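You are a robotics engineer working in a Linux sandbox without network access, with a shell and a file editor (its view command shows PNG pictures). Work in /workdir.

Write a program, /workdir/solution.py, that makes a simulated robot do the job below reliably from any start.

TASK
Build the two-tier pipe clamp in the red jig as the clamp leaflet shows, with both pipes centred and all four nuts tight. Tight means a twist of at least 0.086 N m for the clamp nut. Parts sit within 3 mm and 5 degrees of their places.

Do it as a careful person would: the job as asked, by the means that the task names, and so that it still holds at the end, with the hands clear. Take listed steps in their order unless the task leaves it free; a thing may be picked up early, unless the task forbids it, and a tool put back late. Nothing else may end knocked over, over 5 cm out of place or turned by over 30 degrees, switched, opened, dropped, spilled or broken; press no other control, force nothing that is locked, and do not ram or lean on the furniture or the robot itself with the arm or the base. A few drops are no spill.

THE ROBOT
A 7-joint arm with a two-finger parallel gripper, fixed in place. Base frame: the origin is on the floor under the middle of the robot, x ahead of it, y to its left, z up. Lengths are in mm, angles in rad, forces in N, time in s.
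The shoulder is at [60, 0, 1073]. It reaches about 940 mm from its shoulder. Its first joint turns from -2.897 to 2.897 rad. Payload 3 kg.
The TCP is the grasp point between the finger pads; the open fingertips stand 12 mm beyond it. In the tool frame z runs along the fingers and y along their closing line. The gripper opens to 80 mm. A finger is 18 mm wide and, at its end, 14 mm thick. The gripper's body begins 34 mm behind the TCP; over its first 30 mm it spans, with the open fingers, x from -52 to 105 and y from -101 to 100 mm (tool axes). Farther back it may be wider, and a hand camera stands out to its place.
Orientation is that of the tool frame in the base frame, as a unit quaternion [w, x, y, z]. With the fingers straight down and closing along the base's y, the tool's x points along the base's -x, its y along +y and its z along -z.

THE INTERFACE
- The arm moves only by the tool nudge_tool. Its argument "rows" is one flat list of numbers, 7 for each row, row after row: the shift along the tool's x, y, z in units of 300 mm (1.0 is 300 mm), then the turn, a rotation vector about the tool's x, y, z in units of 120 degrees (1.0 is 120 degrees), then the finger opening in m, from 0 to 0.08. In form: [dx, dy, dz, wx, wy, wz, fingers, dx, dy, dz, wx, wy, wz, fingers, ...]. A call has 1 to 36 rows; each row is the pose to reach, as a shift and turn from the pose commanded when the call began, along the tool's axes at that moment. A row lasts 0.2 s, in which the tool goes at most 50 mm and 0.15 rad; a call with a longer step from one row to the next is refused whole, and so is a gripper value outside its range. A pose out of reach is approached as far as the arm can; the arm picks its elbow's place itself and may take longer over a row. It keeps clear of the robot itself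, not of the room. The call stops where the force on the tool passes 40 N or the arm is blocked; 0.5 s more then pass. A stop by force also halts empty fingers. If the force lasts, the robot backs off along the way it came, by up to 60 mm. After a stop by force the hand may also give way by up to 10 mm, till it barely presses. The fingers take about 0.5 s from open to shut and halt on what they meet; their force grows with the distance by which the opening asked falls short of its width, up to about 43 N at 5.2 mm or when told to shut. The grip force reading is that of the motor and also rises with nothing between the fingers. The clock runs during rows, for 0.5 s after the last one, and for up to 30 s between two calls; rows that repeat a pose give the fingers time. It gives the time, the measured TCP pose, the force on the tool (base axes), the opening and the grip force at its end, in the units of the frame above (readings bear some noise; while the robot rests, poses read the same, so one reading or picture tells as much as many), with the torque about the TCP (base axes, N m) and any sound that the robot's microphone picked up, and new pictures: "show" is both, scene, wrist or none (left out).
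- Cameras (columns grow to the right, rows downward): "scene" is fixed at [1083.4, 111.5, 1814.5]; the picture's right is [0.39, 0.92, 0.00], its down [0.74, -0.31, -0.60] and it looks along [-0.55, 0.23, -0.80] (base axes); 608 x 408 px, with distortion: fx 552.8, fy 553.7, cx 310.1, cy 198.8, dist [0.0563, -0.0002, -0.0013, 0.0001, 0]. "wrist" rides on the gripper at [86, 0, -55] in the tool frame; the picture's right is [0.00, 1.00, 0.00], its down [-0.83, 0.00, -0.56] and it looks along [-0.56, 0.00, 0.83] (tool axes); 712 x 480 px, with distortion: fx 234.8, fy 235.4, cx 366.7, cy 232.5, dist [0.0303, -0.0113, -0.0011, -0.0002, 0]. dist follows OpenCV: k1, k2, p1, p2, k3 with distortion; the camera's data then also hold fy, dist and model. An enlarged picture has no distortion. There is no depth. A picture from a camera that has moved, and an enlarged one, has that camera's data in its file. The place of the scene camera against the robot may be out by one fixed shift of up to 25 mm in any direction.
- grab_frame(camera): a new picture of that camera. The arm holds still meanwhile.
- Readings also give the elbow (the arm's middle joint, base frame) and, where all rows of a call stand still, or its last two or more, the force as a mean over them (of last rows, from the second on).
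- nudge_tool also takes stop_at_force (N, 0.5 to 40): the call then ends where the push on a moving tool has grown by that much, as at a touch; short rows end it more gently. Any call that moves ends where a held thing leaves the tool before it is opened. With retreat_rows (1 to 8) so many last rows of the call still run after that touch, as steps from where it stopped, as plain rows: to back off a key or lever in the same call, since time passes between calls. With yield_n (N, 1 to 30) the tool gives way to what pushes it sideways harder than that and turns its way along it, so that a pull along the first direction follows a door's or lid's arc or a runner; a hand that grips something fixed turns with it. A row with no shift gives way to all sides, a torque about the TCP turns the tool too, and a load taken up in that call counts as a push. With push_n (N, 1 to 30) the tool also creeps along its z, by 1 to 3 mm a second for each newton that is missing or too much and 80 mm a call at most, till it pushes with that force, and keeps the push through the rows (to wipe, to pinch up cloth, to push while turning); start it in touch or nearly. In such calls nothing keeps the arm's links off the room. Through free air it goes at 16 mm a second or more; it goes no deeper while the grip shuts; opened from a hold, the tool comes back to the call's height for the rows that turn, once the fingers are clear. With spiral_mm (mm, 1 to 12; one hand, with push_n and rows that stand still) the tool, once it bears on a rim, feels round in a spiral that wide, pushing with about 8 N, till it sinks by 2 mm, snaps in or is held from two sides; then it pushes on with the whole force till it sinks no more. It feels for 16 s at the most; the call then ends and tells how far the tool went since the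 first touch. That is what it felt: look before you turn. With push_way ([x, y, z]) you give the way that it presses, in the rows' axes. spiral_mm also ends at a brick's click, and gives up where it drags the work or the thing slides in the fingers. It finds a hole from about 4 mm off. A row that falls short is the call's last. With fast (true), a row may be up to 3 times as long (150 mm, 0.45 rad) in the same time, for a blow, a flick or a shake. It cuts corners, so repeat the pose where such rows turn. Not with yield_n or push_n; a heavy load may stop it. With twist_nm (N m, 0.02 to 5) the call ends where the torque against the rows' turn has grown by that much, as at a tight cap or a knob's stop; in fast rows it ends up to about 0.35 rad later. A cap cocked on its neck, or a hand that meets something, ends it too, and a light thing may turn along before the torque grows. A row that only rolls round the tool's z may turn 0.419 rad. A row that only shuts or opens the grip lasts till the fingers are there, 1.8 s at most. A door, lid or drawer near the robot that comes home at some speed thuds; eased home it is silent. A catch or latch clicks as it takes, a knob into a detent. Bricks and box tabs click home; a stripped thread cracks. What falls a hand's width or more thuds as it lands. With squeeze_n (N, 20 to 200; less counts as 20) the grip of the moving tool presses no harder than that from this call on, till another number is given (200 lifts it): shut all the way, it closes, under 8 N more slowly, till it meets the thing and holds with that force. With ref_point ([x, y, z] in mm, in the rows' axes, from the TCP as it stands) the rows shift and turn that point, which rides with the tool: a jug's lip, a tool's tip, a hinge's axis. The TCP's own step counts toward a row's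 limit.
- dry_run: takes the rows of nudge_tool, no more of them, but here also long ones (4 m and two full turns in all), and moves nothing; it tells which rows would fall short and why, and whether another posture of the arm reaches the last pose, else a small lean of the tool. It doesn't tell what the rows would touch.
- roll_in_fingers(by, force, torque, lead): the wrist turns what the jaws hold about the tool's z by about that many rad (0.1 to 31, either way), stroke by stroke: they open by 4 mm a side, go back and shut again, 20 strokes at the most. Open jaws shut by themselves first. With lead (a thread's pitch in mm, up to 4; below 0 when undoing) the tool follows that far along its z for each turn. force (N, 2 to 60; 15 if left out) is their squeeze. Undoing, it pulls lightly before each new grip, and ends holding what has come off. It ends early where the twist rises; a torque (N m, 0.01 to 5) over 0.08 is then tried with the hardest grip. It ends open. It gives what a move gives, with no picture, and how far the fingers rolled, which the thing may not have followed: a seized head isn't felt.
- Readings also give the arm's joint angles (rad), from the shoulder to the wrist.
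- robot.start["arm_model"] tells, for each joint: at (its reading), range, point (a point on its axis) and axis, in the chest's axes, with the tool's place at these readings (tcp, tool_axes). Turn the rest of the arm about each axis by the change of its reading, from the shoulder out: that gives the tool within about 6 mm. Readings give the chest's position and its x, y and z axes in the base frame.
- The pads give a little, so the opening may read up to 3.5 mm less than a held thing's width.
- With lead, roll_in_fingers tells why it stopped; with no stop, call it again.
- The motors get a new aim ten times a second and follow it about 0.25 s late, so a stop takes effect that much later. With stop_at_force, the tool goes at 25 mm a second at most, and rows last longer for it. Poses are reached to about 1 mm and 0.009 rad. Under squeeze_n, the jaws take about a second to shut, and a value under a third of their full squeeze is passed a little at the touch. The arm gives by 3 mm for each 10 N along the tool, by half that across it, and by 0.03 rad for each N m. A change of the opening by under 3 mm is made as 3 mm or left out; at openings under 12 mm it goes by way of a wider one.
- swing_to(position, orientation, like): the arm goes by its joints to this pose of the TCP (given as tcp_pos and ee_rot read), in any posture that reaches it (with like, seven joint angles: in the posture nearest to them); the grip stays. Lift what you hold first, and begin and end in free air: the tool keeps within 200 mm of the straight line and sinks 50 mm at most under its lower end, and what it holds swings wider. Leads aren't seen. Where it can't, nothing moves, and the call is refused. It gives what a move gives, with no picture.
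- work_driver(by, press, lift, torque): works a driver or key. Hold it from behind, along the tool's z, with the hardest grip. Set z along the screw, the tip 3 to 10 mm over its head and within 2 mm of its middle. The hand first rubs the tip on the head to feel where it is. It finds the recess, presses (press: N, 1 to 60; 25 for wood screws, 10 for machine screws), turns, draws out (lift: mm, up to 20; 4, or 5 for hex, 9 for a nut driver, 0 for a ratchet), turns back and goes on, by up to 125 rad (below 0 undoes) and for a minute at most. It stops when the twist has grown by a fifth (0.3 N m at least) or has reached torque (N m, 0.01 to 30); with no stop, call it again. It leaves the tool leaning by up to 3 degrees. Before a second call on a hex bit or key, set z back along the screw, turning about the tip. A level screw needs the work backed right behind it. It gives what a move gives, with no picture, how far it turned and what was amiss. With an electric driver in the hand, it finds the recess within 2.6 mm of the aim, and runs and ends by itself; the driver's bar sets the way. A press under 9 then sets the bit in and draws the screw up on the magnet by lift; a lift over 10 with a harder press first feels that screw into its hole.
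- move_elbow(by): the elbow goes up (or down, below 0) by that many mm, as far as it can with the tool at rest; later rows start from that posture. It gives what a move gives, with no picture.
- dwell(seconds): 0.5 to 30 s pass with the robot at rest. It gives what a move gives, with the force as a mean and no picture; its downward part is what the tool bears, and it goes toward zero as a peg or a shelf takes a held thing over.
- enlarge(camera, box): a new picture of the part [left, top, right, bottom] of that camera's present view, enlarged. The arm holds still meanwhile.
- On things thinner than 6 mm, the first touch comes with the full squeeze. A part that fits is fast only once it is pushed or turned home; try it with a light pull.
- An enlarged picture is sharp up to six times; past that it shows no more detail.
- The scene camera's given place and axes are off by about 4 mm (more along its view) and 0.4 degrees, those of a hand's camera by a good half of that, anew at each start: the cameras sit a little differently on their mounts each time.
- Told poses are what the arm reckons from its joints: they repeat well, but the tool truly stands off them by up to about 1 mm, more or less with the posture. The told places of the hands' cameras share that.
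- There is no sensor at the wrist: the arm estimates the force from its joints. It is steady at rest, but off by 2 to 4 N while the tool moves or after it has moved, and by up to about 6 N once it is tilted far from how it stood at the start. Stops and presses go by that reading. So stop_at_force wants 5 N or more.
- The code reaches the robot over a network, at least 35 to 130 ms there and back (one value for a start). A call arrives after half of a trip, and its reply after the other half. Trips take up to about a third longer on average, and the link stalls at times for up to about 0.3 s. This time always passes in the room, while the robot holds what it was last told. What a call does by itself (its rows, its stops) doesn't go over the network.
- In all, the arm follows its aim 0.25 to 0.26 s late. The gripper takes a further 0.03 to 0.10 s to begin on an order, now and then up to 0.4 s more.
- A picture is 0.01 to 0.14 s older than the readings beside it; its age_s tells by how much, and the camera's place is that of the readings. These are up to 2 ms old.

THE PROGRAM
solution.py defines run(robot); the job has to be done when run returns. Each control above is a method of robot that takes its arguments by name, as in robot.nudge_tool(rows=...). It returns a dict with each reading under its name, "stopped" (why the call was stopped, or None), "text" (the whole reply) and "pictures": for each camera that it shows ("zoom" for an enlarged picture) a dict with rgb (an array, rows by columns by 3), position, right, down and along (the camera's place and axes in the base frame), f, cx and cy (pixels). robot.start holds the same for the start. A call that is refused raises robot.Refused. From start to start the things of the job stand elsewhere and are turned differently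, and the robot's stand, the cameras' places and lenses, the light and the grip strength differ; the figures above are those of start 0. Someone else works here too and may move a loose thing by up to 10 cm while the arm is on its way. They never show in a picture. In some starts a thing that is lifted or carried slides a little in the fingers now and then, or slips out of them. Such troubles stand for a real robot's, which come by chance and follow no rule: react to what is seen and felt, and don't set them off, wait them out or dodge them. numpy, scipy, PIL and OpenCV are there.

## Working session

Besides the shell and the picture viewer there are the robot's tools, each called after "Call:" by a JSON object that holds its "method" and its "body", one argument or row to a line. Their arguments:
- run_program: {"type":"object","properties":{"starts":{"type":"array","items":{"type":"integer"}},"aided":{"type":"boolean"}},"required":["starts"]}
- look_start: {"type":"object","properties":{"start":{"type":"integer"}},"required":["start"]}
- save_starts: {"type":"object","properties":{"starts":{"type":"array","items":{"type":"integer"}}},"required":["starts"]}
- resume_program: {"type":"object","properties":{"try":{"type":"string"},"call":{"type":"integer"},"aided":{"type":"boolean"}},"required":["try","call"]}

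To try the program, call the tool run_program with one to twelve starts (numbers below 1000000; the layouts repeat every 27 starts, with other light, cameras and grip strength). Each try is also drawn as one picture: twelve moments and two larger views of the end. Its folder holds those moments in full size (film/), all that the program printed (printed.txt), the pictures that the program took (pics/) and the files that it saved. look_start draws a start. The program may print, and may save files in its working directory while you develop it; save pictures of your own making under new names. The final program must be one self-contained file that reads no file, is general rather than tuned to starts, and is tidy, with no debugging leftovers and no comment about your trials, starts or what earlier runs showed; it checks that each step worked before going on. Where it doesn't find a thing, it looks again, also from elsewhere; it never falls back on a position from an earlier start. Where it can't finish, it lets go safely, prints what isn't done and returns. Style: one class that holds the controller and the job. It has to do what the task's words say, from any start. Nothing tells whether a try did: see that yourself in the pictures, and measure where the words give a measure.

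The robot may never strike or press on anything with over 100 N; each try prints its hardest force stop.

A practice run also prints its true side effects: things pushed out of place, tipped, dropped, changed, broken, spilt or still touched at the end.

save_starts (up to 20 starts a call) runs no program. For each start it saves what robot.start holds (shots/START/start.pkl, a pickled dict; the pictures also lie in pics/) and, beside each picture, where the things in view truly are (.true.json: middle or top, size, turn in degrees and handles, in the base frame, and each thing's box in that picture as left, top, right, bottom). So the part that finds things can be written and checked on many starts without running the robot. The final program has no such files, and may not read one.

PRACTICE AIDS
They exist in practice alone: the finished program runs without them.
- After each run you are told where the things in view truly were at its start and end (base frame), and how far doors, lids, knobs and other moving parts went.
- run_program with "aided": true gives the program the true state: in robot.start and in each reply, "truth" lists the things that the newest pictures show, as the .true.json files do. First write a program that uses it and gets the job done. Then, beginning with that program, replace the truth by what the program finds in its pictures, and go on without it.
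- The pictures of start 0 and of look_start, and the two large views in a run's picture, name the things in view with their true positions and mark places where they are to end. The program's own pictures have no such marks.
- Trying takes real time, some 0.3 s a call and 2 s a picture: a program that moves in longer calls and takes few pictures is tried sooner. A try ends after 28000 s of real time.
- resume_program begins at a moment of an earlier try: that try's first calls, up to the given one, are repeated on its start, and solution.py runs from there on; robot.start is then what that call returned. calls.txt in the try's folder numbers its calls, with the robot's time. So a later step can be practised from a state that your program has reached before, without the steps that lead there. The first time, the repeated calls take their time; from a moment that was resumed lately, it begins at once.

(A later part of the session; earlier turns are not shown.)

Call:
{"method": "run_program", "body": {
  "starts": [90,95,84,99,106,85,86,89,92,93,96,97]
}}

```text
start 90: the program ran to its end; ended at 1114 s after 653 calls; force stops 0; side effects: none; picture: runs/021_start90/film.png
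truly, at the start (base frame, mm): red clamp jig middle [185.0, 471.0, 760.0], turned 6.0 degrees; stud plate middle [173.0, 581.0, 807.0], turned 6.0 degrees; green half shell middle [124.0, 295.0, 756.0], turned 98.0 degrees; green half shell middle [-126.0, 335.0, 750.0], turned -150.0 degrees; thick steel pipe middle [198.0, 357.0, 761.0], turned -84.0 degrees; green half shell middle [-56.0, 334.0, 759.0], turned 6.0 degrees; green half shell middle [52.0, 452.0, 759.0], turned 6.0 degrees; gold spacer plate middle [331.0, 377.0, 759.0], turned 6.0 degrees; gold spacer plate middle [391.0, 383.0, 759.0], turned 6.0 degrees; black half shell middle [9.0, 353.0, 757.0], turned 155.0 degrees; black half shell middle [-134.0, 474.0, 753.0], turned 119.0 degrees; thin steel pipe middle [362.0, 601.0, 758.0], turned 96.0 degrees; black half shell middle [40.0, 556.0, 757.0], turned 6.0 degrees; black half shell middle [-19.0, 550.0, 757.0], turned 6.0 degrees; silver cover plate middle [321.0, 476.0, 760.0], turned 6.0 degrees; silver cover plate middle [380.0, 483.0, 760.0], turned 6.0 degrees
truly, at the end (base frame, mm): red clamp jig middle [186.0, 471.0, 760.0], turned 6.0 degrees; stud plate middle [185.0, 471.0, 815.0], turned 6.0 degrees; green half shell middle [236.0, 476.0, 782.0], turned 6.0 degrees; green half shell middle [135.0, 466.0, 782.0], turned 6.0 degrees; thick steel pipe middle [185.0, 471.0, 791.0], turned 96.0 degrees; green half shell middle [136.0, 466.0, 802.0], turned 6.0 degrees; green half shell middle [235.0, 477.0, 802.0], turned 6.0 degrees; gold spacer plate middle [235.0, 476.0, 814.0], turned 6.0 degrees; gold spacer plate middle [135.0, 466.0, 814.0], turned 5.0 degrees; black half shell middle [236.0, 476.0, 824.0], turned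 6.0 degrees; black half shell middle [135.0, 466.0, 824.0], turned 6.0 degrees; thin steel pipe middle [186.0, 471.0, 831.0], turned 96.0 degrees; black half shell middle [236.0, 477.0, 840.0], turned 6.0 degrees; black half shell middle [136.0, 465.0, 840.0], turned 6.0 degrees; silver cover plate middle [235.0, 476.0, 851.0], turned 5.0 degrees; silver cover plate middle [135.0, 466.0, 851.0], turned 6.0 degrees
built 19 real 4159 ['17:staged', '18:staged']

start 95: the program ran to its end; ended at 1130 s after 666 calls; force stops 0; side effects: none; picture: runs/021_start95/film.png
truly, at the start (base frame, mm): red clamp jig middle [306.0, 437.0, 760.0], turned -4.0 degrees; stud plate middle [313.0, 547.0, 807.0], turned -4.0 degrees; green half shell middle [163.0, 337.0, 759.0], turned -4.0 degrees; green half shell middle [103.0, 341.0, 759.0], turned -4.0 degrees; thick steel pipe middle [298.0, 323.0, 761.0], turned -94.0 degrees; green half shell middle [44.0, 346.0, 759.0], turned -4.0 degrees; green half shell middle [171.0, 442.0, 759.0], turned -4.0 degrees; gold spacer plate middle [433.0, 318.0, 759.0], turned -4.0 degrees; gold spacer plate middle [493.0, 314.0, 759.0], turned -4.0 degrees; black half shell middle [37.0, 514.0, 757.0], turned -142.0 degrees; black half shell middle [-38.0, 402.0, 748.0], turned -27.0 degrees; thin steel pipe middle [503.0, 534.0, 758.0], turned 86.0 degrees; black half shell middle [178.0, 547.0, 757.0], turned -4.0 degrees; black half shell middle [118.0, 551.0, 757.0], turned -4.0 degrees; silver cover plate middle [440.0, 418.0, 760.0], turned -4.0 degrees; silver cover plate middle [500.0, 414.0, 760.0], turned -4.0 degrees
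truly, at the end (base frame, mm): red clamp jig middle [306.0, 437.0, 760.0], turned -4.0 degrees; stud plate middle [306.0, 437.0, 815.0], turned -5.0 degrees; green half shell middle [257.0, 441.0, 782.0], turned -5.0 degrees; green half shell middle [356.0, 432.0, 782.0], turned -5.0 degrees; thick steel pipe middle [306.0, 437.0, 791.0], turned -95.0 degrees; green half shell middle [356.0, 432.0, 802.0], turned -5.0 degrees; green half shell middle [256.0, 441.0, 802.0], turned -5.0 degrees; gold spacer plate middle [256.0, 442.0, 814.0], turned -5.0 degrees; gold spacer plate middle [355.0, 432.0, 814.0], turned -6.0 degrees; black half shell middle [256.0, 442.0, 824.0], turned 174.0 degrees; black half shell middle [356.0, 432.0, 824.0], turned 174.0 degrees; thin steel pipe middle [306.0, 437.0, 831.0], turned 84.0 degrees; black half shell middle [256.0, 442.0, 840.0], turned -7.0 degrees; black half shell middle [356.0, 432.0, 840.0], turned -6.0 degrees; silver cover plate middle [257.0, 442.0, 851.0], turned -5.0 degrees; silver cover plate middle [355.0, 432.0, 851.0], turned -6.0 degrees
built 19 real 3814 ['10:slip', '13:slip', '16:staged']

start 84: the program ran to its end; ended at 24 s after 35 calls; force stops 0; side effects: none; picture: runs/021_start84/film.png
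truly, at the start (base frame, mm): red clamp jig middle [250.0, 650.0, 760.0], turned 6.0 degrees; stud plate middle [239.0, 760.0, 807.0], turned 6.0 degrees; green half shell middle [126.0, 537.0, 759.0], turned 6.0 degrees; green half shell middle [-55.0, 759.0, 759.0], turned -116.0 degrees; thick steel pipe middle [261.0, 536.0, 761.0], turned -85.0 degrees; green half shell middle [6.0, 516.0, 759.0], turned 6.0 degrees; green half shell middle [116.0, 632.0, 759.0], turned 6.0 degrees; gold spacer plate middle [395.0, 554.0, 759.0], turned 6.0 degrees; gold spacer plate middle [454.0, 560.0, 759.0], turned 6.0 degrees; black half shell middle [-10.0, 664.0, 757.0], turned 145.0 degrees; black half shell middle [-95.0, 470.0, 748.0], turned 8.0 degrees; thin steel pipe middle [428.0, 778.0, 758.0], turned 96.0 degrees; black half shell middle [106.0, 737.0, 757.0], turned 6.0 degrees; black half shell middle [46.0, 731.0, 757.0], turned 6.0 degrees; silver cover plate middle [385.0, 653.0, 760.0], turned 6.0 degrees; silver cover plate middle [445.0, 659.0, 760.0], turned 6.0 degrees
truly, at the end (base frame, mm): red clamp jig middle [250.0, 650.0, 760.0], turned 6.0 degrees; stud plate middle [239.0, 760.0, 807.0], turned 6.0 degrees; green half shell middle [126.0, 537.0, 759.0], turned 6.0 degrees; green half shell middle [-55.0, 759.0, 759.0], turned -116.0 degrees; thick steel pipe middle [261.0, 536.0, 761.0], turned -85.0 degrees; green half shell middle [6.0, 516.0, 759.0], turned 6.0 degrees; green half shell middle [116.0, 632.0, 759.0], turned 6.0 degrees; gold spacer plate middle [395.0, 554.0, 759.0], turned 6.0 degrees; gold spacer plate middle [454.0, 560.0, 759.0], turned 6.0 degrees; black half shell middle [-10.0, 664.0, 757.0], turned 145.0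 degrees; black half shell middle [-95.0, 470.0, 748.0], turned 8.0 degrees; thin steel pipe middle [428.0, 778.0, 758.0], turned 96.0 degrees; black half shell middle [106.0, 737.0, 757.0], turned 6.0 degrees; black half shell middle [46.0, 731.0, 757.0], turned 6.0 degrees; silver cover plate middle [385.0, 653.0, 760.0], turned 6.0 degrees; silver cover plate middle [445.0, 659.0, 760.0], turned 6.0 degrees
Stopped: no view of that place is within reach. Not fitted: stud plate, green half shell, green half shell, thick pipe, green half shell, green half shell, gold spacer plate, gold spacer plate, black half shell, black half shell, thin pipe, black half shell, black half shell, silver cover plate, silver cover plate, nut, nut, nut, nut.
built 0 real 73 []

start 99: the program ran to its end; ended at 1233 s after 761 calls; force stops 0; side effects: none; picture: runs/021_start99/film.png
truly, at the start (base frame, mm): red clamp jig middle [376.0, 610.0, 760.0], turned -1.0 degrees; stud plate middle [379.0, 720.0, 807.0], turned -1.0 degrees; green half shell middle [238.0, 503.0, 759.0], turned -1.0 degrees; green half shell middle [14.0, 519.0, 750.0], turned 54.0 degrees; thick steel pipe middle [373.0, 495.0, 761.0], turned -92.0 degrees; green half shell middle [118.0, 506.0, 759.0], turned -1.0 degrees; green half shell middle [241.0, 608.0, 759.0], turned -1.0 degrees; gold spacer plate middle [508.0, 496.0, 759.0], turned -1.0 degrees; gold spacer plate middle [568.0, 495.0, 759.0], turned -1.0 degrees; black half shell middle [101.0, 739.0, 757.0], turned -44.0 degrees; black half shell middle [165.0, 595.0, 757.0], turned -160.0 degrees; thin steel pipe middle [569.0, 715.0, 758.0], turned 89.0 degrees; black half shell middle [244.0, 713.0, 757.0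], turned -1.0 degrees; black half shell middle [184.0, 715.0, 757.0], turned -1.0 degrees; silver cover plate middle [511.0, 596.0, 760.0], turned -1.0 degrees; silver cover plate middle [571.0, 595.0, 760.0], turned -1.0 degrees
truly, at the end (base frame, mm): red clamp jig middle [376.0, 609.0, 760.0], turned -2.0 degrees; stud plate middle [376.0, 609.0, 815.0], turned -2.0 degrees; green half shell middle [326.0, 610.0, 782.0], turned -1.0 degrees; green half shell middle [426.0, 608.0, 782.0], turned -1.0 degrees; thick steel pipe middle [376.0, 609.0, 791.0], turned 89.0 degrees; green half shell middle [426.0, 607.0, 802.0], turned -1.0 degrees; green half shell middle [326.0, 610.0, 802.0], turned -1.0 degrees; gold spacer plate middle [327.0, 610.0, 814.0], turned -2.0 degrees; gold spacer plate middle [425.0, 607.0, 814.0], turned -1.0 degrees; black half shell middle [425.0, 608.0, 824.0], turned 178.0 degrees; black half shell middle [326.0, 611.0, 824.0], turned 178.0 degrees; thin steel pipe middle [375.0, 609.0, 831.0], turned -92.0 degrees; black half shell middle [326.0, 611.0, 840.0], turned -3.0 degrees; black half shell middle [426.0, 608.0, 840.0], turned -2.0 degrees; silver cover plate middle [326.0, 611.0, 851.0], turned -2.0 degrees; silver cover plate middle [426.0, 608.0, 851.0], turned -2.0 degrees
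built 19 real 4242 ['3:slip', '8:slip', '10:the fingers missed the thin pipe', '10:staged', '18:staged']

start 106: the program ran to its end; ended at 1126 s after 669 calls; force stops 0; side effects: none; picture: runs/021_start106/film.png
truly, at the start (base frame, mm): red clamp jig middle [263.0, 610.0, 760.0], turned 6.0 degrees; stud plate middle [252.0, 719.0, 807.0], turned 6.0 degrees; green half shell middle [139.0, 487.0, 759.0], turned 6.0 degrees; green half shell middle [-33.0, 713.0, 759.0], turned -88.0 degrees; thick steel pipe middle [274.0, 495.0, 761.0], turned -85.0 degrees; green half shell middle [20.0, 475.0, 759.0], turned 6.0 degrees; green half shell middle [129.0, 591.0, 759.0], turned 6.0 degrees; gold spacer plate middle [408.0, 514.0, 759.0], turned 6.0 degrees; gold spacer plate middle [468.0, 520.0, 759.0], turned 6.0 degrees; black half shell middle [69.0, 585.0, 757.0], turned 6.0 degrees; black half shell middle [-16.0, 635.0, 757.0], turned -65.0 degrees; thin steel pipe middle [441.0, 738.0, 758.0], turned 96.0 degrees; black half shell middle [118.0, 696.0, 757.0], turned 6.0 degrees; black half shell middle [59.0, 690.0, 757.0], turned 6.0 degrees; silver cover plate middle [398.0, 613.0, 760.0], turned 6.0 degrees; silver cover plate middle [458.0, 619.0, 760.0], turned 6.0 degrees
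truly, at the end (base frame, mm): red clamp jig middle [263.0, 609.0, 760.0], turned 6.0 degrees; stud plate middle [263.0, 609.0, 815.0], turned 5.0 degrees; green half shell middle [313.0, 613.0, 782.0], turned 5.0 degrees; green half shell middle [213.0, 605.0, 782.0], turned 5.0 degrees; thick steel pipe middle [263.0, 609.0, 791.0], turned 95.0 degrees; green half shell middle [213.0, 605.0, 802.0], turned 5.0 degrees; green half shell middle [313.0, 614.0, 802.0], turned 5.0 degrees; gold spacer plate middle [313.0, 614.0, 814.0], turned 7.0 degrees; gold spacer plate middle [213.0, 605.0, 814.0], turned 6.0 degrees; black half shell middle [313.0, 614.0, 824.0], turned 6.0 degrees; black half shell middle [214.0, 604.0, 824.0], turned 6.0 degrees; thin steel pipe middle [263.0, 609.0, 831.0], turned -85.0 degrees; black half shell middle [313.0, 614.0, 840.0], turned 6.0 degrees; black half shell middle [214.0, 604.0, 840.0], turned 5.0 degrees; silver cover plate middle [313.0, 613.0, 851.0], turned 5.0 degrees; silver cover plate middle [214.0, 604.0, 851.0], turned 5.0 degrees
built 19 real 3937 ['12:slip', '16:staged', '17:staged', '17:staged']

start 85: the program ran to its end; ended at 1044 s after 628 calls; force stops 1, the hardest at 40 N; side effects: none; picture: runs/021_start85/film.png
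truly, at the start (base frame, mm): red clamp jig middle [203.0, 594.0, 760.0], turned 6.0 degrees; stud plate middle [192.0, 704.0, 807.0], turned 6.0 degrees; green half shell middle [80.0, 471.0, 759.0], turned 6.0 degrees; green half shell middle [20.0, 465.0, 759.0], turned 6.0 degrees; thick steel pipe middle [215.0, 480.0, 761.0], turned -85.0 degrees; green half shell middle [-39.0, 459.0, 759.0], turned 6.0 degrees; green half shell middle [69.0, 575.0, 759.0], turned 6.0 degrees; gold spacer plate middle [349.0, 499.0, 759.0], turned 6.0 degrees; gold spacer plate middle [408.0, 505.0, 759.0], turned 6.0 degrees; black half shell middle [-146.0, 504.0, 748.0], turned -15.0 degrees; black half shell middle [-131.0, 409.0, 748.0], turned -99.0 degrees; thin steel pipe middle [381.0, 724.0, 758.0], turned 96.0 degrees; black half shell middle [58.0, 680.0, 757.0], turned 6.0 degrees; black half shell middle [-1.0, 674.0, 757.0], turned 6.0 degrees; silver cover plate middle [338.0, 599.0, 760.0], turned 6.0 degrees; silver cover plate middle [398.0, 605.0, 760.0], turned 6.0 degrees
truly, at the end (base frame, mm): red clamp jig middle [203.0, 594.0, 760.0], turned 6.0 degrees; stud plate middle [204.0, 594.0, 815.0], turned 6.0 degrees; green half shell middle [254.0, 599.0, 782.0], turned 5.0 degrees; green half shell middle [153.0, 589.0, 782.0], turned 5.0 degrees; thick steel pipe middle [203.0, 594.0, 791.0], turned 95.0 degrees; green half shell middle [154.0, 589.0, 802.0], turned 5.0 degrees; green half shell middle [254.0, 598.0, 802.0], turned 6.0 degrees; gold spacer plate middle [253.0, 599.0, 814.0], turned 5.0 degrees; gold spacer plate middle [154.0, 590.0, 814.0], turned 5.0 degrees; black half shell middle [253.0, 598.0, 824.0], turned -175.0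 degrees; black half shell middle [154.0, 589.0, 824.0], turned -175.0 degrees; thin steel pipe middle [204.0, 594.0, 831.0], turned 95.0 degrees; black half shell middle [254.0, 598.0, 840.0], turned 5.0 degrees; black half shell middle [154.0, 589.0, 840.0], turned 5.0 degrees; silver cover plate middle [254.0, 599.0, 851.0], turned 5.0 degrees; silver cover plate middle [154.0, 589.0, 851.0], turned 4.0 degrees
built 19 real 3804 ['17:staged', '18:staged']

start 86: the program ran to its end; ended at 1004 s after 575 calls; force stops 0; side effects: none; picture: runs/021_start86/film.png
truly, at the start (base frame, mm): red clamp jig middle [237.0, 441.0, 760.0], turned -1.0 degrees; stud plate middle [239.0, 551.0, 807.0], turned -1.0 degrees; green half shell middle [101.0, 333.0, 759.0], turned -1.0 degrees; green half shell middle [-113.0, 392.0, 750.0], turned -15.0 degrees; thick steel pipe middle [236.0, 326.0, 761.0], turned -91.0 degrees; green half shell middle [-19.0, 335.0, 759.0], turned -1.0 degrees; green half shell middle [102.0, 438.0, 759.0], turned -1.0 degrees; gold spacer plate middle [371.0, 329.0, 759.0], turned -1.0 degrees; gold spacer plate middle [431.0, 329.0, 759.0], turned -1.0 degrees; black half shell middle [55.0, 348.0, 757.0], turned 5.0 degrees; black half shell middle [-93.0, 308.0, 752.0], turned -70.0 degrees; thin steel pipe middle [429.0, 549.0, 758.0], turned 89.0 degrees; black half shell middle [104.0, 543.0, 757.0], turned -1.0 degrees; black half shell middle [44.0, 544.0, 757.0], turned -1.0 degrees; silver cover plate middle [372.0, 429.0, 760.0], turned -1.0 degrees; silver cover plate middle [432.0, 429.0, 760.0], turned -1.0 degrees
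truly, at the end (base frame, mm): red clamp jig middle [238.0, 441.0, 760.0], turned -1.0 degrees; stud plate middle [237.0, 441.0, 815.0], turned -1.0 degrees; green half shell middle [187.0, 442.0, 782.0], turned -1.0 degrees; green half shell middle [288.0, 440.0, 782.0], turned 179.0 degrees; thick steel pipe middle [237.0, 441.0, 791.0], turned 89.0 degrees; green half shell middle [286.0, 440.0, 802.0], turned -1.0 degrees; green half shell middle [188.0, 442.0, 802.0], turned -1.0 degrees; gold spacer plate middle [188.0, 442.0, 814.0], turned -1.0 degrees; gold spacer plate middle [287.0, 439.0, 814.0], turned 0.0 degrees; black half shell middle [187.0, 441.0, 824.0], turned -1.0 degrees; black half shell middle [288.0, 439.0, 824.0], turned -1.0 degrees; thin steel pipe middle [238.0, 441.0, 831.0], turned 89.0 degrees; black half shell middle [188.0, 441.0, 840.0], turned -1.0 degrees; black half shell middle [287.0, 440.0, 840.0], turned -1.0 degrees; silver cover plate middle [188.0, 441.0, 851.0], turned -1.0 degrees; silver cover plate middle [288.0, 439.0, 851.0], turned -1.0 degrees
built 19 real 3662 []

start 89: the program ran to its end; ended at 1098 s after 636 calls; force stops 0; side effects: none; picture: runs/021_start89/film.png
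truly, at the start (base frame, mm): red clamp jig middle [238.0, 542.0, 760.0], turned 176.0 degrees; stud plate middle [212.0, 657.0, 807.0], turned 6.0 degrees; green half shell middle [104.0, 403.0, 759.0], turned -129.0 degrees; green half shell middle [29.0, 399.0, 759.0], turned -176.0 degrees; thick steel pipe middle [237.0, 433.0, 761.0], turned -84.0 degrees; green half shell middle [-17.0, 410.0, 759.0], turned 6.0 degrees; green half shell middle [90.0, 528.0, 759.0], turned 6.0 degrees; gold spacer plate middle [370.0, 453.0, 759.0], turned 6.0 degrees; gold spacer plate middle [430.0, 459.0, 759.0], turned 6.0 degrees; black half shell middle [-73.0, 654.0, 757.0], turned 77.0 degrees; black half shell middle [18.0, 527.0, 757.0], turned 143.0 degrees; thin steel pipe middle [401.0, 678.0, 758.0], turned 96.0 degrees; black half shell middle [79.0, 632.0, 757.0], turned 6.0 degrees; black half shell middle [19.0, 626.0, 757.0], turned 6.0 degrees; silver cover plate middle [359.0, 552.0, 760.0], turned 6.0 degrees; silver cover plate middle [419.0, 559.0, 760.0], turned 6.0 degrees
truly, at the end (base frame, mm): red clamp jig middle [238.0, 542.0, 760.0], turned 176.0 degrees; stud plate middle [239.0, 542.0, 815.0], turned -5.0 degrees; green half shell middle [189.0, 546.0, 782.0], turned 175.0 degrees; green half shell middle [289.0, 538.0, 782.0], turned 175.0 degrees; thick steel pipe middle [238.0, 542.0, 791.0], turned 85.0 degrees; green half shell middle [289.0, 538.0, 802.0], turned -5.0 degrees; green half shell middle [189.0, 546.0, 802.0], turned -4.0 degrees; gold spacer plate middle [188.0, 546.0, 814.0], turned -4.0 degrees; gold spacer plate middle [288.0, 537.0, 814.0], turned -5.0 degrees; black half shell middle [288.0, 537.0, 824.0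], turned -5.0 degrees; black half shell middle [188.0, 546.0, 824.0], turned 175.0 degrees; thin steel pipe middle [238.0, 541.0, 831.0], turned 85.0 degrees; black half shell middle [188.0, 546.0, 840.0], turned -5.0 degrees; black half shell middle [288.0, 537.0, 840.0], turned -5.0 degrees; silver cover plate middle [188.0, 545.0, 851.0], turned -5.0 degrees; silver cover plate middle [288.0, 538.0, 851.0], turned -5.0 degrees
built 19 real 4319 ['16:staged', '17:staged', '18:staged']

start 92: the program ran to its end; ended at 1893 s after 1079 calls; force stops 0; side effects: none; picture: runs/021_start92/film.png
truly, at the start (base frame, mm): red clamp jig middle [384.0, 426.0, 760.0], turned -7.0 degrees; stud plate middle [397.0, 535.0, 807.0], turned -7.0 degrees; green half shell middle [236.0, 333.0, 759.0], turned -7.0 degrees; green half shell middle [155.0, 562.0, 759.0], turned 171.0 degrees; thick steel pipe middle [370.0, 312.0, 761.0], turned -97.0 degrees; green half shell middle [117.0, 348.0, 759.0], turned -7.0 degrees; green half shell middle [249.0, 437.0, 759.0], turned -7.0 degrees; gold spacer plate middle [504.0, 300.0, 759.0], turned -7.0 degrees; gold spacer plate middle [564.0, 293.0, 759.0], turned -7.0 degrees; black half shell middle [137.0, 460.0, 757.0], turned -93.0 degrees; black half shell middle [94.0, 558.0, 753.0], turned -2.0 degrees; thin steel pipe middle [586.0, 512.0, 758.0], turned 83.0 degrees; black half shell middle [262.0, 542.0, 757.0], turned -7.0 degrees; black half shell middle [202.0, 549.0, 757.0], turned -7.0 degrees; silver cover plate middle [516.0, 400.0, 760.0], turned -7.0 degrees; silver cover plate middle [576.0, 392.0, 760.0], turned -7.0 degrees
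truly, at the end (base frame, mm): red clamp jig middle [384.0, 426.0, 760.0], turned -7.0 degrees; stud plate middle [383.0, 425.0, 815.0], turned -7.0 degrees; green half shell middle [334.0, 432.0, 782.0], turned -8.0 degrees; green half shell middle [433.0, 418.0, 782.0], turned 172.0 degrees; thick steel pipe middle [384.0, 425.0, 791.0], turned 82.0 degrees; green half shell middle [433.0, 418.0, 802.0], turned -8.0 degrees; green half shell middle [334.0, 432.0, 802.0], turned -7.0 degrees; gold spacer plate middle [434.0, 419.0, 814.0], turned -7.0 degrees; black half shell middle [335.0, 431.0, 824.0], turned -7.0 degrees; black half shell middle [434.0, 419.0, 824.0], turned -7.0 degrees; thin steel pipe middle [385.0, 425.0, 831.0], turned 83.0 degrees; black half shell middle [333.0, 431.0, 840.0], turned -7.0 degrees; black half shell middle [433.0, 419.0, 840.0], turned -7.0 degrees; silver cover plate middle [335.0, 432.0, 851.0], turned -7.0 degrees; silver cover plate middle [433.0, 419.0, 851.0], turned -8.0 degrees; clamp nut middle [337.0, 454.0, 859.0], turned 108.0 degrees
aborted
built 18 real 4717 ['17:gone', '18:the hand cannot get at the nut', '18:the hand cannot get at the nut', '18:the hand cannot get at the nut', '18:the hand cannot get at the nut', '18:no nut is to be found', '18:no nut is to be found', '18:no nut is to be found', '18:no nut is to be found']

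start 93: the program ran to its end; ended at 1057 s after 593 calls; force stops 0; side effects: none; picture: runs/021_start93/film.png
truly, at the start (base frame, mm): red clamp jig middle [243.0, 614.0, 760.0], turned -1.0 degrees; stud plate middle [245.0, 724.0, 807.0], turned -1.0 degrees; green half shell middle [72.0, 510.0, 759.0], turned -4.0 degrees; green half shell middle [-133.0, 552.0, 750.0], turned -169.0 degrees; thick steel pipe middle [241.0, 499.0, 761.0], turned -91.0 degrees; green half shell middle [-14.0, 508.0, 759.0], turned -1.0 degrees; green half shell middle [108.0, 611.0, 759.0], turned -1.0 degrees; gold spacer plate middle [376.0, 502.0, 759.0], turned -1.0 degrees; gold spacer plate middle [436.0, 501.0, 759.0], turned -1.0 degrees; black half shell middle [-18.0, 724.0, 757.0], turned -36.0 degrees; black half shell middle [-32.0, 615.0, 757.0], turned 160.0 degrees; thin steel pipe middle [435.0, 721.0, 758.0], turned 89.0 degrees; black half shell middle [109.0, 716.0, 757.0], turned -1.0 degrees; black half shell middle [49.0, 717.0, 757.0], turned -1.0 degrees; silver cover plate middle [378.0, 602.0, 760.0], turned -1.0 degrees; silver cover plate middle [438.0, 601.0, 760.0], turned -1.0 degrees
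truly, at the end (base frame, mm): red clamp jig middle [243.0, 613.0, 760.0], turned -1.0 degrees; stud plate middle [244.0, 613.0, 815.0], turned -1.0 degrees; green half shell middle [193.0, 613.0, 782.0], turned 0.0 degrees; green half shell middle [294.0, 612.0, 782.0], turned 180.0 degrees; thick steel pipe middle [245.0, 613.0, 791.0], turned 90.0 degrees; green half shell middle [293.0, 612.0, 802.0], turned -1.0 degrees; green half shell middle [193.0, 613.0, 802.0], turned -1.0 degrees; gold spacer plate middle [193.0, 614.0, 814.0], turned -1.0 degrees; gold spacer plate middle [294.0, 611.0, 814.0], turned 0.0 degrees; black half shell middle [294.0, 612.0, 824.0], turned 179.0 degrees; black half shell middle [194.0, 614.0, 824.0], turned 179.0 degrees; thin steel pipe middle [245.0, 613.0, 831.0], turned -91.0 degrees; black half shell middle [194.0, 614.0, 840.0], turned -2.0 degrees; black half shell middle [293.0, 612.0, 840.0], turned -1.0 degrees; silver cover plate middle [194.0, 613.0, 851.0], turned -1.0 degrees; silver cover plate middle [294.0, 612.0, 851.0], turned -2.0 degrees
built 19 real 3716 ['17:staged']

start 96: the program ran to its end; ended at 1159 s after 666 calls; force stops 0; side effects: none; picture: runs/021_start96/film.png
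truly, at the start (base frame, mm): red clamp jig middle [303.0, 559.0, 760.0], turned 4.0 degrees; stud plate middle [296.0, 669.0, 807.0], turned 4.0 degrees; green half shell middle [289.0, 387.0, 756.0], turned 117.0 degrees; green half shell middle [-33.0, 518.0, 750.0], turned -2.0 degrees; thick steel pipe middle [311.0, 445.0, 761.0], turned -87.0 degrees; green half shell middle [56.0, 433.0, 759.0], turned 4.0 degrees; green half shell middle [169.0, 546.0, 759.0], turned 4.0 degrees; gold spacer plate middle [445.0, 458.0, 759.0], turned 4.0 degrees; gold spacer plate middle [505.0, 462.0, 759.0], turned 4.0 degrees; black half shell middle [-31.0, 626.0, 748.0], turned 106.0 degrees; black half shell middle [103.0, 541.0, 757.0], turned 115.0 degrees; thin steel pipe middle [485.0, 682.0, 758.0], turned 94.0 degrees; black half shell middle [162.0, 650.0, 757.0], turned 4.0 degrees; black half shell middle [102.0, 646.0, 757.0], turned 4.0 degrees; silver cover plate middle [438.0, 558.0, 760.0], turned 4.0 degrees; silver cover plate middle [498.0, 562.0, 760.0], turned 4.0 degrees
truly, at the end (base frame, mm): red clamp jig middle [303.0, 559.0, 760.0], turned 3.0 degrees; stud plate middle [303.0, 559.0, 815.0], turned 3.0 degrees; green half shell middle [353.0, 561.0, 782.0], turned 3.0 degrees; green half shell middle [253.0, 556.0, 782.0], turned 3.0 degrees; thick steel pipe middle [302.0, 558.0, 791.0], turned 93.0 degrees; green half shell middle [252.0, 556.0, 802.0], turned 3.0 degrees; green half shell middle [353.0, 561.0, 802.0], turned 4.0 degrees; gold spacer plate middle [353.0, 561.0, 814.0], turned 4.0 degrees; gold spacer plate middle [253.0, 556.0, 814.0], turned 3.0 degrees; black half shell middle [253.0, 556.0, 824.0], turned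 -176.0 degrees; black half shell middle [352.0, 562.0, 824.0], turned 3.0 degrees; thin steel pipe middle [302.0, 559.0, 831.0], turned -86.0 degrees; black half shell middle [352.0, 562.0, 840.0], turned 3.0 degrees; black half shell middle [253.0, 556.0, 840.0], turned 3.0 degrees; silver cover plate middle [353.0, 562.0, 851.0], turned 3.0 degrees; silver cover plate middle [253.0, 556.0, 851.0], turned 3.0 degrees
built 19 real 4406 ['1:slip', '16:staged', '18:staged']

start 97: the program ran to its end; ended at 1097 s after 634 calls; force stops 0; side effects: none; picture: runs/021_start97/film.png
truly, at the start (base frame, mm): red clamp jig middle [276.0, 478.0, 760.0], turned -2.0 degrees; stud plate middle [280.0, 588.0, 807.0], turned -2.0 degrees; green half shell middle [168.0, 307.0, 755.0], turned -110.0 degrees; green half shell middle [82.0, 321.0, 758.0], turned 30.0 degrees; thick steel pipe middle [271.0, 364.0, 761.0], turned -93.0 degrees; green half shell middle [16.0, 379.0, 759.0], turned -2.0 degrees; green half shell middle [141.0, 479.0, 759.0], turned -2.0 degrees; gold spacer plate middle [406.0, 363.0, 759.0], turned -2.0 degrees; gold spacer plate middle [466.0, 360.0, 759.0], turned -2.0 degrees; black half shell middle [-81.0, 647.0, 748.0], turned 146.0 degrees; black half shell middle [-17.0, 458.0, 757.0], turned 70.0 degrees; thin steel pipe middle [470.0, 580.0, 758.0], turned 88.0 degrees; black half shell middle [145.0, 584.0, 757.0], turned -2.0 degrees; black half shell middle [85.0, 587.0, 757.0], turned -2.0 degrees; silver cover plate middle [410.0, 463.0, 760.0], turned -2.0 degrees; silver cover plate middle [470.0, 460.0, 760.0], turned -2.0 degrees
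truly, at the end (base frame, mm): red clamp jig middle [276.0, 478.0, 760.0], turned -3.0 degrees; stud plate middle [276.0, 479.0, 815.0], turned -3.0 degrees; green half shell middle [226.0, 482.0, 782.0], turned -3.0 degrees; green half shell middle [326.0, 477.0, 782.0], turned -3.0 degrees; thick steel pipe middle [276.0, 479.0, 791.0], turned 87.0 degrees; green half shell middle [326.0, 477.0, 802.0], turned -3.0 degrees; green half shell middle [226.0, 482.0, 802.0], turned -3.0 degrees; gold spacer plate middle [227.0, 481.0, 814.0], turned -4.0 degrees; gold spacer plate middle [327.0, 476.0, 814.0], turned -4.0 degrees; black half shell middle [326.0, 475.0, 824.0], turned -4.0 degrees; black half shell middle [226.0, 481.0, 824.0], turned 176.0 degrees; thin steel pipe middle [276.0, 478.0, 831.0], turned -94.0 degrees; black half shell middle [226.0, 481.0, 840.0], turned -4.0 degrees; black half shell middle [326.0, 475.0, 840.0], turned -4.0 degrees; silver cover plate middle [227.0, 481.0, 851.0], turned -4.0 degrees; silver cover plate middle [326.0, 475.0, 851.0], turned -4.0 degrees
built 19 real 4051 ['16:staged', '16:staged', '18:staged']
```

```bash
cd /workdir; echo ---84; tail -30 runs/021_start84/log.txt | cut -c1-260; echo ---85; grep -n -B8 -A6 -i "force on the tool\|passed 40\|40 N" runs/021_start85/log.txt | cut -c1-260 | head -60
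```

```text
---84
   0.8   v1 best_fit fingers m0.90 d [ 2.3 -1.2 -2.7] a0.3 at [235.6 423.8 998.7] y180.0 t179.9
   5.7   v2 best_fit jig m0.78 d [ -3.5  12.  -48.1] a0.3 at [247.7 649.4 759.7] y5.7 t0.0
  12.5  area v3 [-290.  115.    0.]
  12.5   v4 settle green half shell m0.87 d [ 0.  -0.1  3.4] a0.3 at [-54.2 757.4 760. ] y63.8 t14.8
  12.5   v5 settle green half shell m0.89 d [-1.7  1.   3. ] a0.1 at [116.3 632.  759.7] y-174.2 t180.0
  12.5   v6 settle black half shell m0.89 d [-1.6  0.1  3. ] a0.0 at [105.8 736.4 757.6] y-174.2 t180.0
  12.5   v7 settle black half shell m0.90 d [-1.   0.1  3. ] a0.0 at [ 46.1 730.4 757.6] y-174.2 t180.0
  12.5   v8 settle black half shell m0.85 d [-0.4  0.8  2.9] a0.0 at [ -9.4 663.7 757.6] y144.7 t0.0
  12.5   v9 settle nut m0.26 d [ -9.  -13.1  37.2] a5.7 at [  9.9 835.8 792.3] y60.5 t80.7
  12.5    DRY would fall short: row 22 (row 22: joint 7 at its end (1 is at the shoulder); short by 5.0 mm and 2.409 rad; another posture of the arm reaches the last pose)
  12.5    DRY would fall short: row 26 (row 26: joint 7 at its end (1 is at the shoulder); short by 17.0 mm and 2.391 rad; another posture of the arm reaches the last pose)
  12.5    DRY would fall short: row 26 (row 26: joint 7 at its end (1 is at the shoulder); short by 0.0 mm and 2.426 rad; another posture of the arm reaches the last pose)
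  12.5    DRY would fall short: row 27, 28, 29, 30 (row 27: joint 7 at its end (1 is at the shoulder); short by 0.0 mm and 2.269 rad; another posture of the arm reaches the last pose)
  12.5    DRY would fall short: row 22 (row 22: joint 7 at its end (1 is at the shoulder); short by 5.0 mm and 2.251 rad; another posture of the arm reaches the last pose)
  12.5    DRY would fall short: row 26 (row 26: joint 7 at its end (1 is at the shoulder); short by 15.0 mm and 2.251 rad; another posture of the arm reaches the last pose)
  12.5    DRY would fall short: row 26 (row 26: joint 7 at its end (1 is at the shoulder); short by 0.0 mm and 2.269 rad; another posture of the arm reaches the last pose)
  12.5    DRY would fall short: row 27, 28, 29 (row 27: joint 7 at its end (1 is at the shoulder); short by 0.0 mm and 2.234 rad; another posture of the arm reaches the last pose)
  12.5    DRY would fall short: row 22 (row 22: joint 7 at its end (1 is at the shoulder); short by 3.0 mm and 2.112 rad; another posture of the arm reaches the last pose)
  12.5    DRY would fall short: row 26 (row 26: joint 7 at its end (1 is at the shoulder); short by 13.0 mm and 2.094 rad; another posture of the arm reaches the last pose)
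  12.5    DRY would fall short: row 26 (row 26: joint 7 at its end (1 is at the shoulder); short by 0.0 mm and 2.129 rad; another posture of the arm reaches the last pose)
  12.5    DRY would fall short: row 27, 28, 29 (row 27: joint 7 at its end (1 is at the shoulder); short by 1.0 mm and 2.164 rad; another posture of the arm reaches the last pose)
  12.5    DRY would fall short: row 22 (row 22: joint 7 at its end (1 is at the shoulder); short by 3.0 mm and 2.077 rad; another posture of the arm reaches the last pose)
  12.5    DRY would fall short: row 26 (row 26: joint 7 at its end (1 is at the shoulder); short by 13.0 mm and 2.059 rad; another posture of the arm reaches the last pose)
  12.5    DRY would fall short: row 26 (row 26: joint 7 at its end (1 is at the shoulder); short by 0.0 mm and 2.077 rad; another posture of the arm reaches the last pose)
  12.5    DRY would fall short: row 27, 28, 29 (row 27: joint 7 at its end (1 is at the shoulder); short by 2.0 mm and 2.147 rad; another posture of the arm reaches the last pose)
---85
328- 426.4   felt short 0.5 F [-0.8, 1.0, 0.0]
329- 428.7  taken gap 16.2 q [ 0.9  1.1  0.2  0.9 -0.2  1.2 -0.3]
330- 428.7   v148 fit nut m0.65 d [ 0.  -0.3 -0.8] a0.8 at [-0.1 -0.3  9.4] y-149.7 t179.2
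331- 428.7   v148 best_fit nut m0.65 d [ 0. -0. -0.] a0.1 at [-0.1 -0.3  9.4] y-149.7 t179.2
332- 433.6   v149 fit nut m0.65 d [ 0.7 -0.7  0.1] a0.5 at [ 0.6 -1.   9.5] y-149.8 t178.8
333- 433.6   v149 best_fit nut m0.65 d [ 0. -0. -0.] a0.0 at [ 0.6 -1.   9.5] y-149.8 t178.7
334- 433.6   v150 fit stud plate m0.48 d [-0.1  0.1 -0.3] a0.0 at [202.4 595.4 815.1] y6.0 t0.0
335- 433.6   v150 best_fit stud plate m0.48 d [0. 0. 0.] a0.0 at [202.4 595.4 815.1] y6.0 t0.0
336: 437.3    call nudge_tool {'stop_at_force': 6.0} -> stopped in row 2: the force on the tool changed by as much as was aske t 438.5 tcp [249.7, 621.9, 876.6] F [-1.2, 1.6, 1.5] T [-0.11, -0.08, -0.07] gap 16.2 q7 -2.142
337- 438.5   felt short 2.3 F [-1.2, 1.6, 1.5]
338- 438.5  lowered [-0.1 -0.1  8. ] y179.8 t0.1 fall 0 F [-1.2, 1.6, 1.5]
339- 438.5    call roll_in_fingers {'by': 15.707963267948966, 'lead': np.float64(1.5), 'torque': 0.18} ->  t 487.9 tcp [251.3, 621.6, 872.9] F [-1.2, 1.6, 0.1] T [-0.29, 0.04, -0.13] gap 26.4 q7 0.719
340- 438.5    TEXT ['fingers rolled: 15.708']
341- 487.9   v151 best_fit nut m0.67 d [-0.7  1.2 -0.8] a1.5 at [250.9 621.3 862.6] y4.7 t1.8
342- 488.8    call roll_in_fingers {'by': 15.707963267948966, 'lead': np.float64(1.5), 'torque': 0.18} -> the twist at the wrist rose to the torque asked for t 552.0 tcp [251.1, 622.0, 869.6] F [-0.1, 0.6, -0.8] T [-0.12, 0.05, -0.14] gap 26.4 q7 -0.291
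--
351- 569.2  grasp nut [288.6  32.2   8.5] y43.7 t0.0 grip [-0.   0.  10.5] y-150.0 t180.0 w 17 awk 1.1 strain 0.8 lean 0.00 cost 3.0 wt -0.4 cpu 0.1
352- 574.3   felt short 0.5 F [-0.9, -1.2, -1.0]
353- 576.6  taken gap 16.2 q [ 0.9  1.   0.1  1.  -0.1  1.2 -0.4]
354- 576.6   v155 fit nut m0.59 d [0.2 0.  0.1] a0.9 at [-0.1  0.  10.5] y-150.1 t179.1
355- 576.6   v155 best_fit nut m0.59 d [-0. -0.  0.] a0.0 at [-0.1  0.  10.5] y-150.1 t179.1
356- 581.8   v156 fit nut m0.75 d [-0.1 -0.6 -0.8] a0.2 at [-0.2 -0.6  9.7] y-150.0 t179.3
357- 581.8   v157 fit stud plate m0.64 d [ 1.  -0.5  0.4] a0.5 at [203.3 594.9 815.5] y5.5 t0.0
358- 581.8   v157 best_fit stud plate m0.64 d [0. 0. 0.] a0.0 at [203.3 594.9 815.5] y5.5 t0.0
359: 585.4    call nudge_tool {'stop_at_force': 6.0} -> stopped in row 2: the force on the tool changed by as much as was aske t 586.7 tcp [156.6, 567.4, 876.5] F [-1.0, 0.2, 0.6] T [-0.15, 0.22, 0.02] gap 16.2 q7 -2.094
360- 586.7   felt short 1.1 F [-1.0, 0.2, 0.6]
361- 586.7  lowered [0.3 0.  7.3] y-179.8 t0.2 fall 0 F [-1.0, 0.2, 0.6]
362- 586.7    call roll_in_fingers {'by': 15.707963267948966, 'lead': np.float64(1.5), 'torque': 0.18} ->  t 636.0 tcp [156.4, 566.8, 873.5] F [-0.5, -0.3, 1.2] T [-0.04, 0.04, 0.01] gap 26.4 q7 0.84
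363- 586.7    TEXT ['fingers rolled: 15.708']
364- 636.0   v158 best_fit nut m0.68 d [-0.8 -0.2 -1.5] a1.1 at [155.9 566.3 862.3] y5.1 t0.6
365- 637.0    call roll_in_fingers {'by': 15.707963267948966, 'lead': np.float64(1.5), 'torque': 0.18} -> the twist at the wrist rose to the torque asked for t 700.6 tcp [156.0, 566.4, 869.8] F [-0.1, 0.3, 0.8] T [-0.02, 0.18, -0.07] gap 27.3 q7 -1.194
--
367- 700.6   v159 best_fit nut m0.78 d [ 0.1 -0.3 -1.2] a1.0 at [155.9 566.8 858.9] y128.4 t0.4
368- 701.6    call roll_in_fingers {'by': 15.707963267948966, 'lead': np.float64(1.5), 'torque': 0.18} -> the twist at the wrist rose to the torque asked for t 712.4 tcp [155.8, 566.5, 869.9] F [-1.4, 1.6, 1.3] T [-0.18, -0.01, 0.03] gap 26.4 q7 -1.14
369- 701.6    TEXT ['fingers rolled: 0.035']
370- 712.4   v160 best_fit nut m0.79 d [ 0.  -0.4 -0.9] a1.3 at [155.6 566.8 859.3] y126.3 t0.4
371- 714.5 DONE 17 nut cpu 2.4 real 2524
372- 714.5  grasp nut [343.5  45.5  -0.2] y19.6 t0.0 grip [-4.1  0.   9.7] y32.1 t157.1 w 17 awk 3.1 strain 0.4 lean 0.40 cost 14.7 wt 2.4 cpu 0.3
373- 719.2   v161 settle nut m0.74 d [-0.2  0.5  0.1] a0.1 at [540.5 676.4 744.8] y25.4 t0.0
374- 719.2  grasp nut [343.3  45.9  -0.5] y19.5 t0.0 grip [-4.1  0.   9.7] y32.1 t157.1 w 17 awk 3.1 strain 0.4 lean 0.40 cost 14.0 wt 2.4 cpu 0.4
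375: 723.3    call nudge_tool {'stop_at_force': 8.0} -> stopped in row 3: the force on the tool passed its limit at 40 N (the  t 724.7 tcp [541.2, 676.1, 755.3] F [-0.7, 1.3, 2.9] T [-0.08, 0.21, 0.13] gap 27.0 q7 -2.855
376- 724.7   felt short 0.3 F [-0.7, 1.3, 2.9]
377- 727.1  taken gap 16.2 q [ 0.6  1.   0.5  1.2 -0.6  0.7 -2.9]
378- 727.1   v162 fit nut m0.69 d [ 0.7  0.1 -0.2] a0.3 at [-3.8  0.1  9.7] y32.2 t156.8
379- 727.1  set down [266.  -42.    9.5] y-0.0 t0.0 cpu 0.1
380- 730.4   felt short 0.8 F [-0.4, -0.6, 1.0]
381- 731.4 SETBACK RuntimeError('the nut could not be fitted as it was held')
--
383- 736.1   v163 settle nut m0.85 d [1.2 0.1 0.7] a0.1 at [472.8 581.2 754. ] y5.7 t0.0
384- 736.1  grasp nut [265.7 -42.    8.5] y-0.2 t0.0 grip [ 0.   0.  10.5] y30.0 t180.0 w 17 awk 1.1 strain 0.0 lean 0.00 cost 2.2 wt 2.0 cpu 0.1
385- 739.3   felt short 0.2 F [-0.3, -0.1, 1.3]
386- 741.7  taken gap 15.9 q [ 0.5  0.8  0.5  1.5 -0.4  1.  -2.6]
387- 741.7   v164 fit nut m0.75 d [ 0.9 -0.4 -0.1] a0.5 at [ 0.6 -0.4 10.6] y29.8 t179.6
388- 744.0   v165 fit nut m0.83 d [-0.9 -0.2 -0.7] a0.3 at [-0.3 -0.5  9.9] y29.7 t179.4
389- 744.0   v166 fit stud plate m0.65 d [-0.5 -0.4 -0.2] a0.5 at [202.8 594.5 815.3] y6.0 t0.0
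390- 744.0   v166 best_fit stud plate m0.65 d [ 0. -0.  0.] a0.0 at [202.9 594.5 815.3] y5.9 t0.0
391: 747.8    call nudge_tool {'stop_at_force': 6.0} -> stopped in row 2: the force on the tool changed by as much as was aske t 749.0 tcp [255.3, 577.0, 876.9] F [-1.6, 0.1, 1.0] T [-0.2, 0.0, -0.05] gap 15.9 q7 -1.272
392- 749.0   felt short 2.9 F [-1.6, 0.1, 1.0]
393- 749.0  lowered [0.4 0.3 7.7] y-60.1 t0.4 fall 0 F [-1.6, 0.1, 1.0]
394- 749.0    call roll_in_fingers {'by': 15.707963267948966, 'lead': np.float64(1.5), 'torque': 0.18} ->  t 799.9 tcp [255.1, 577.2, 872.8] F [-2.6, 0.4, -0.9] T [-0.1, -0.04, -0.08] gap 26.4 q7 1.588
```

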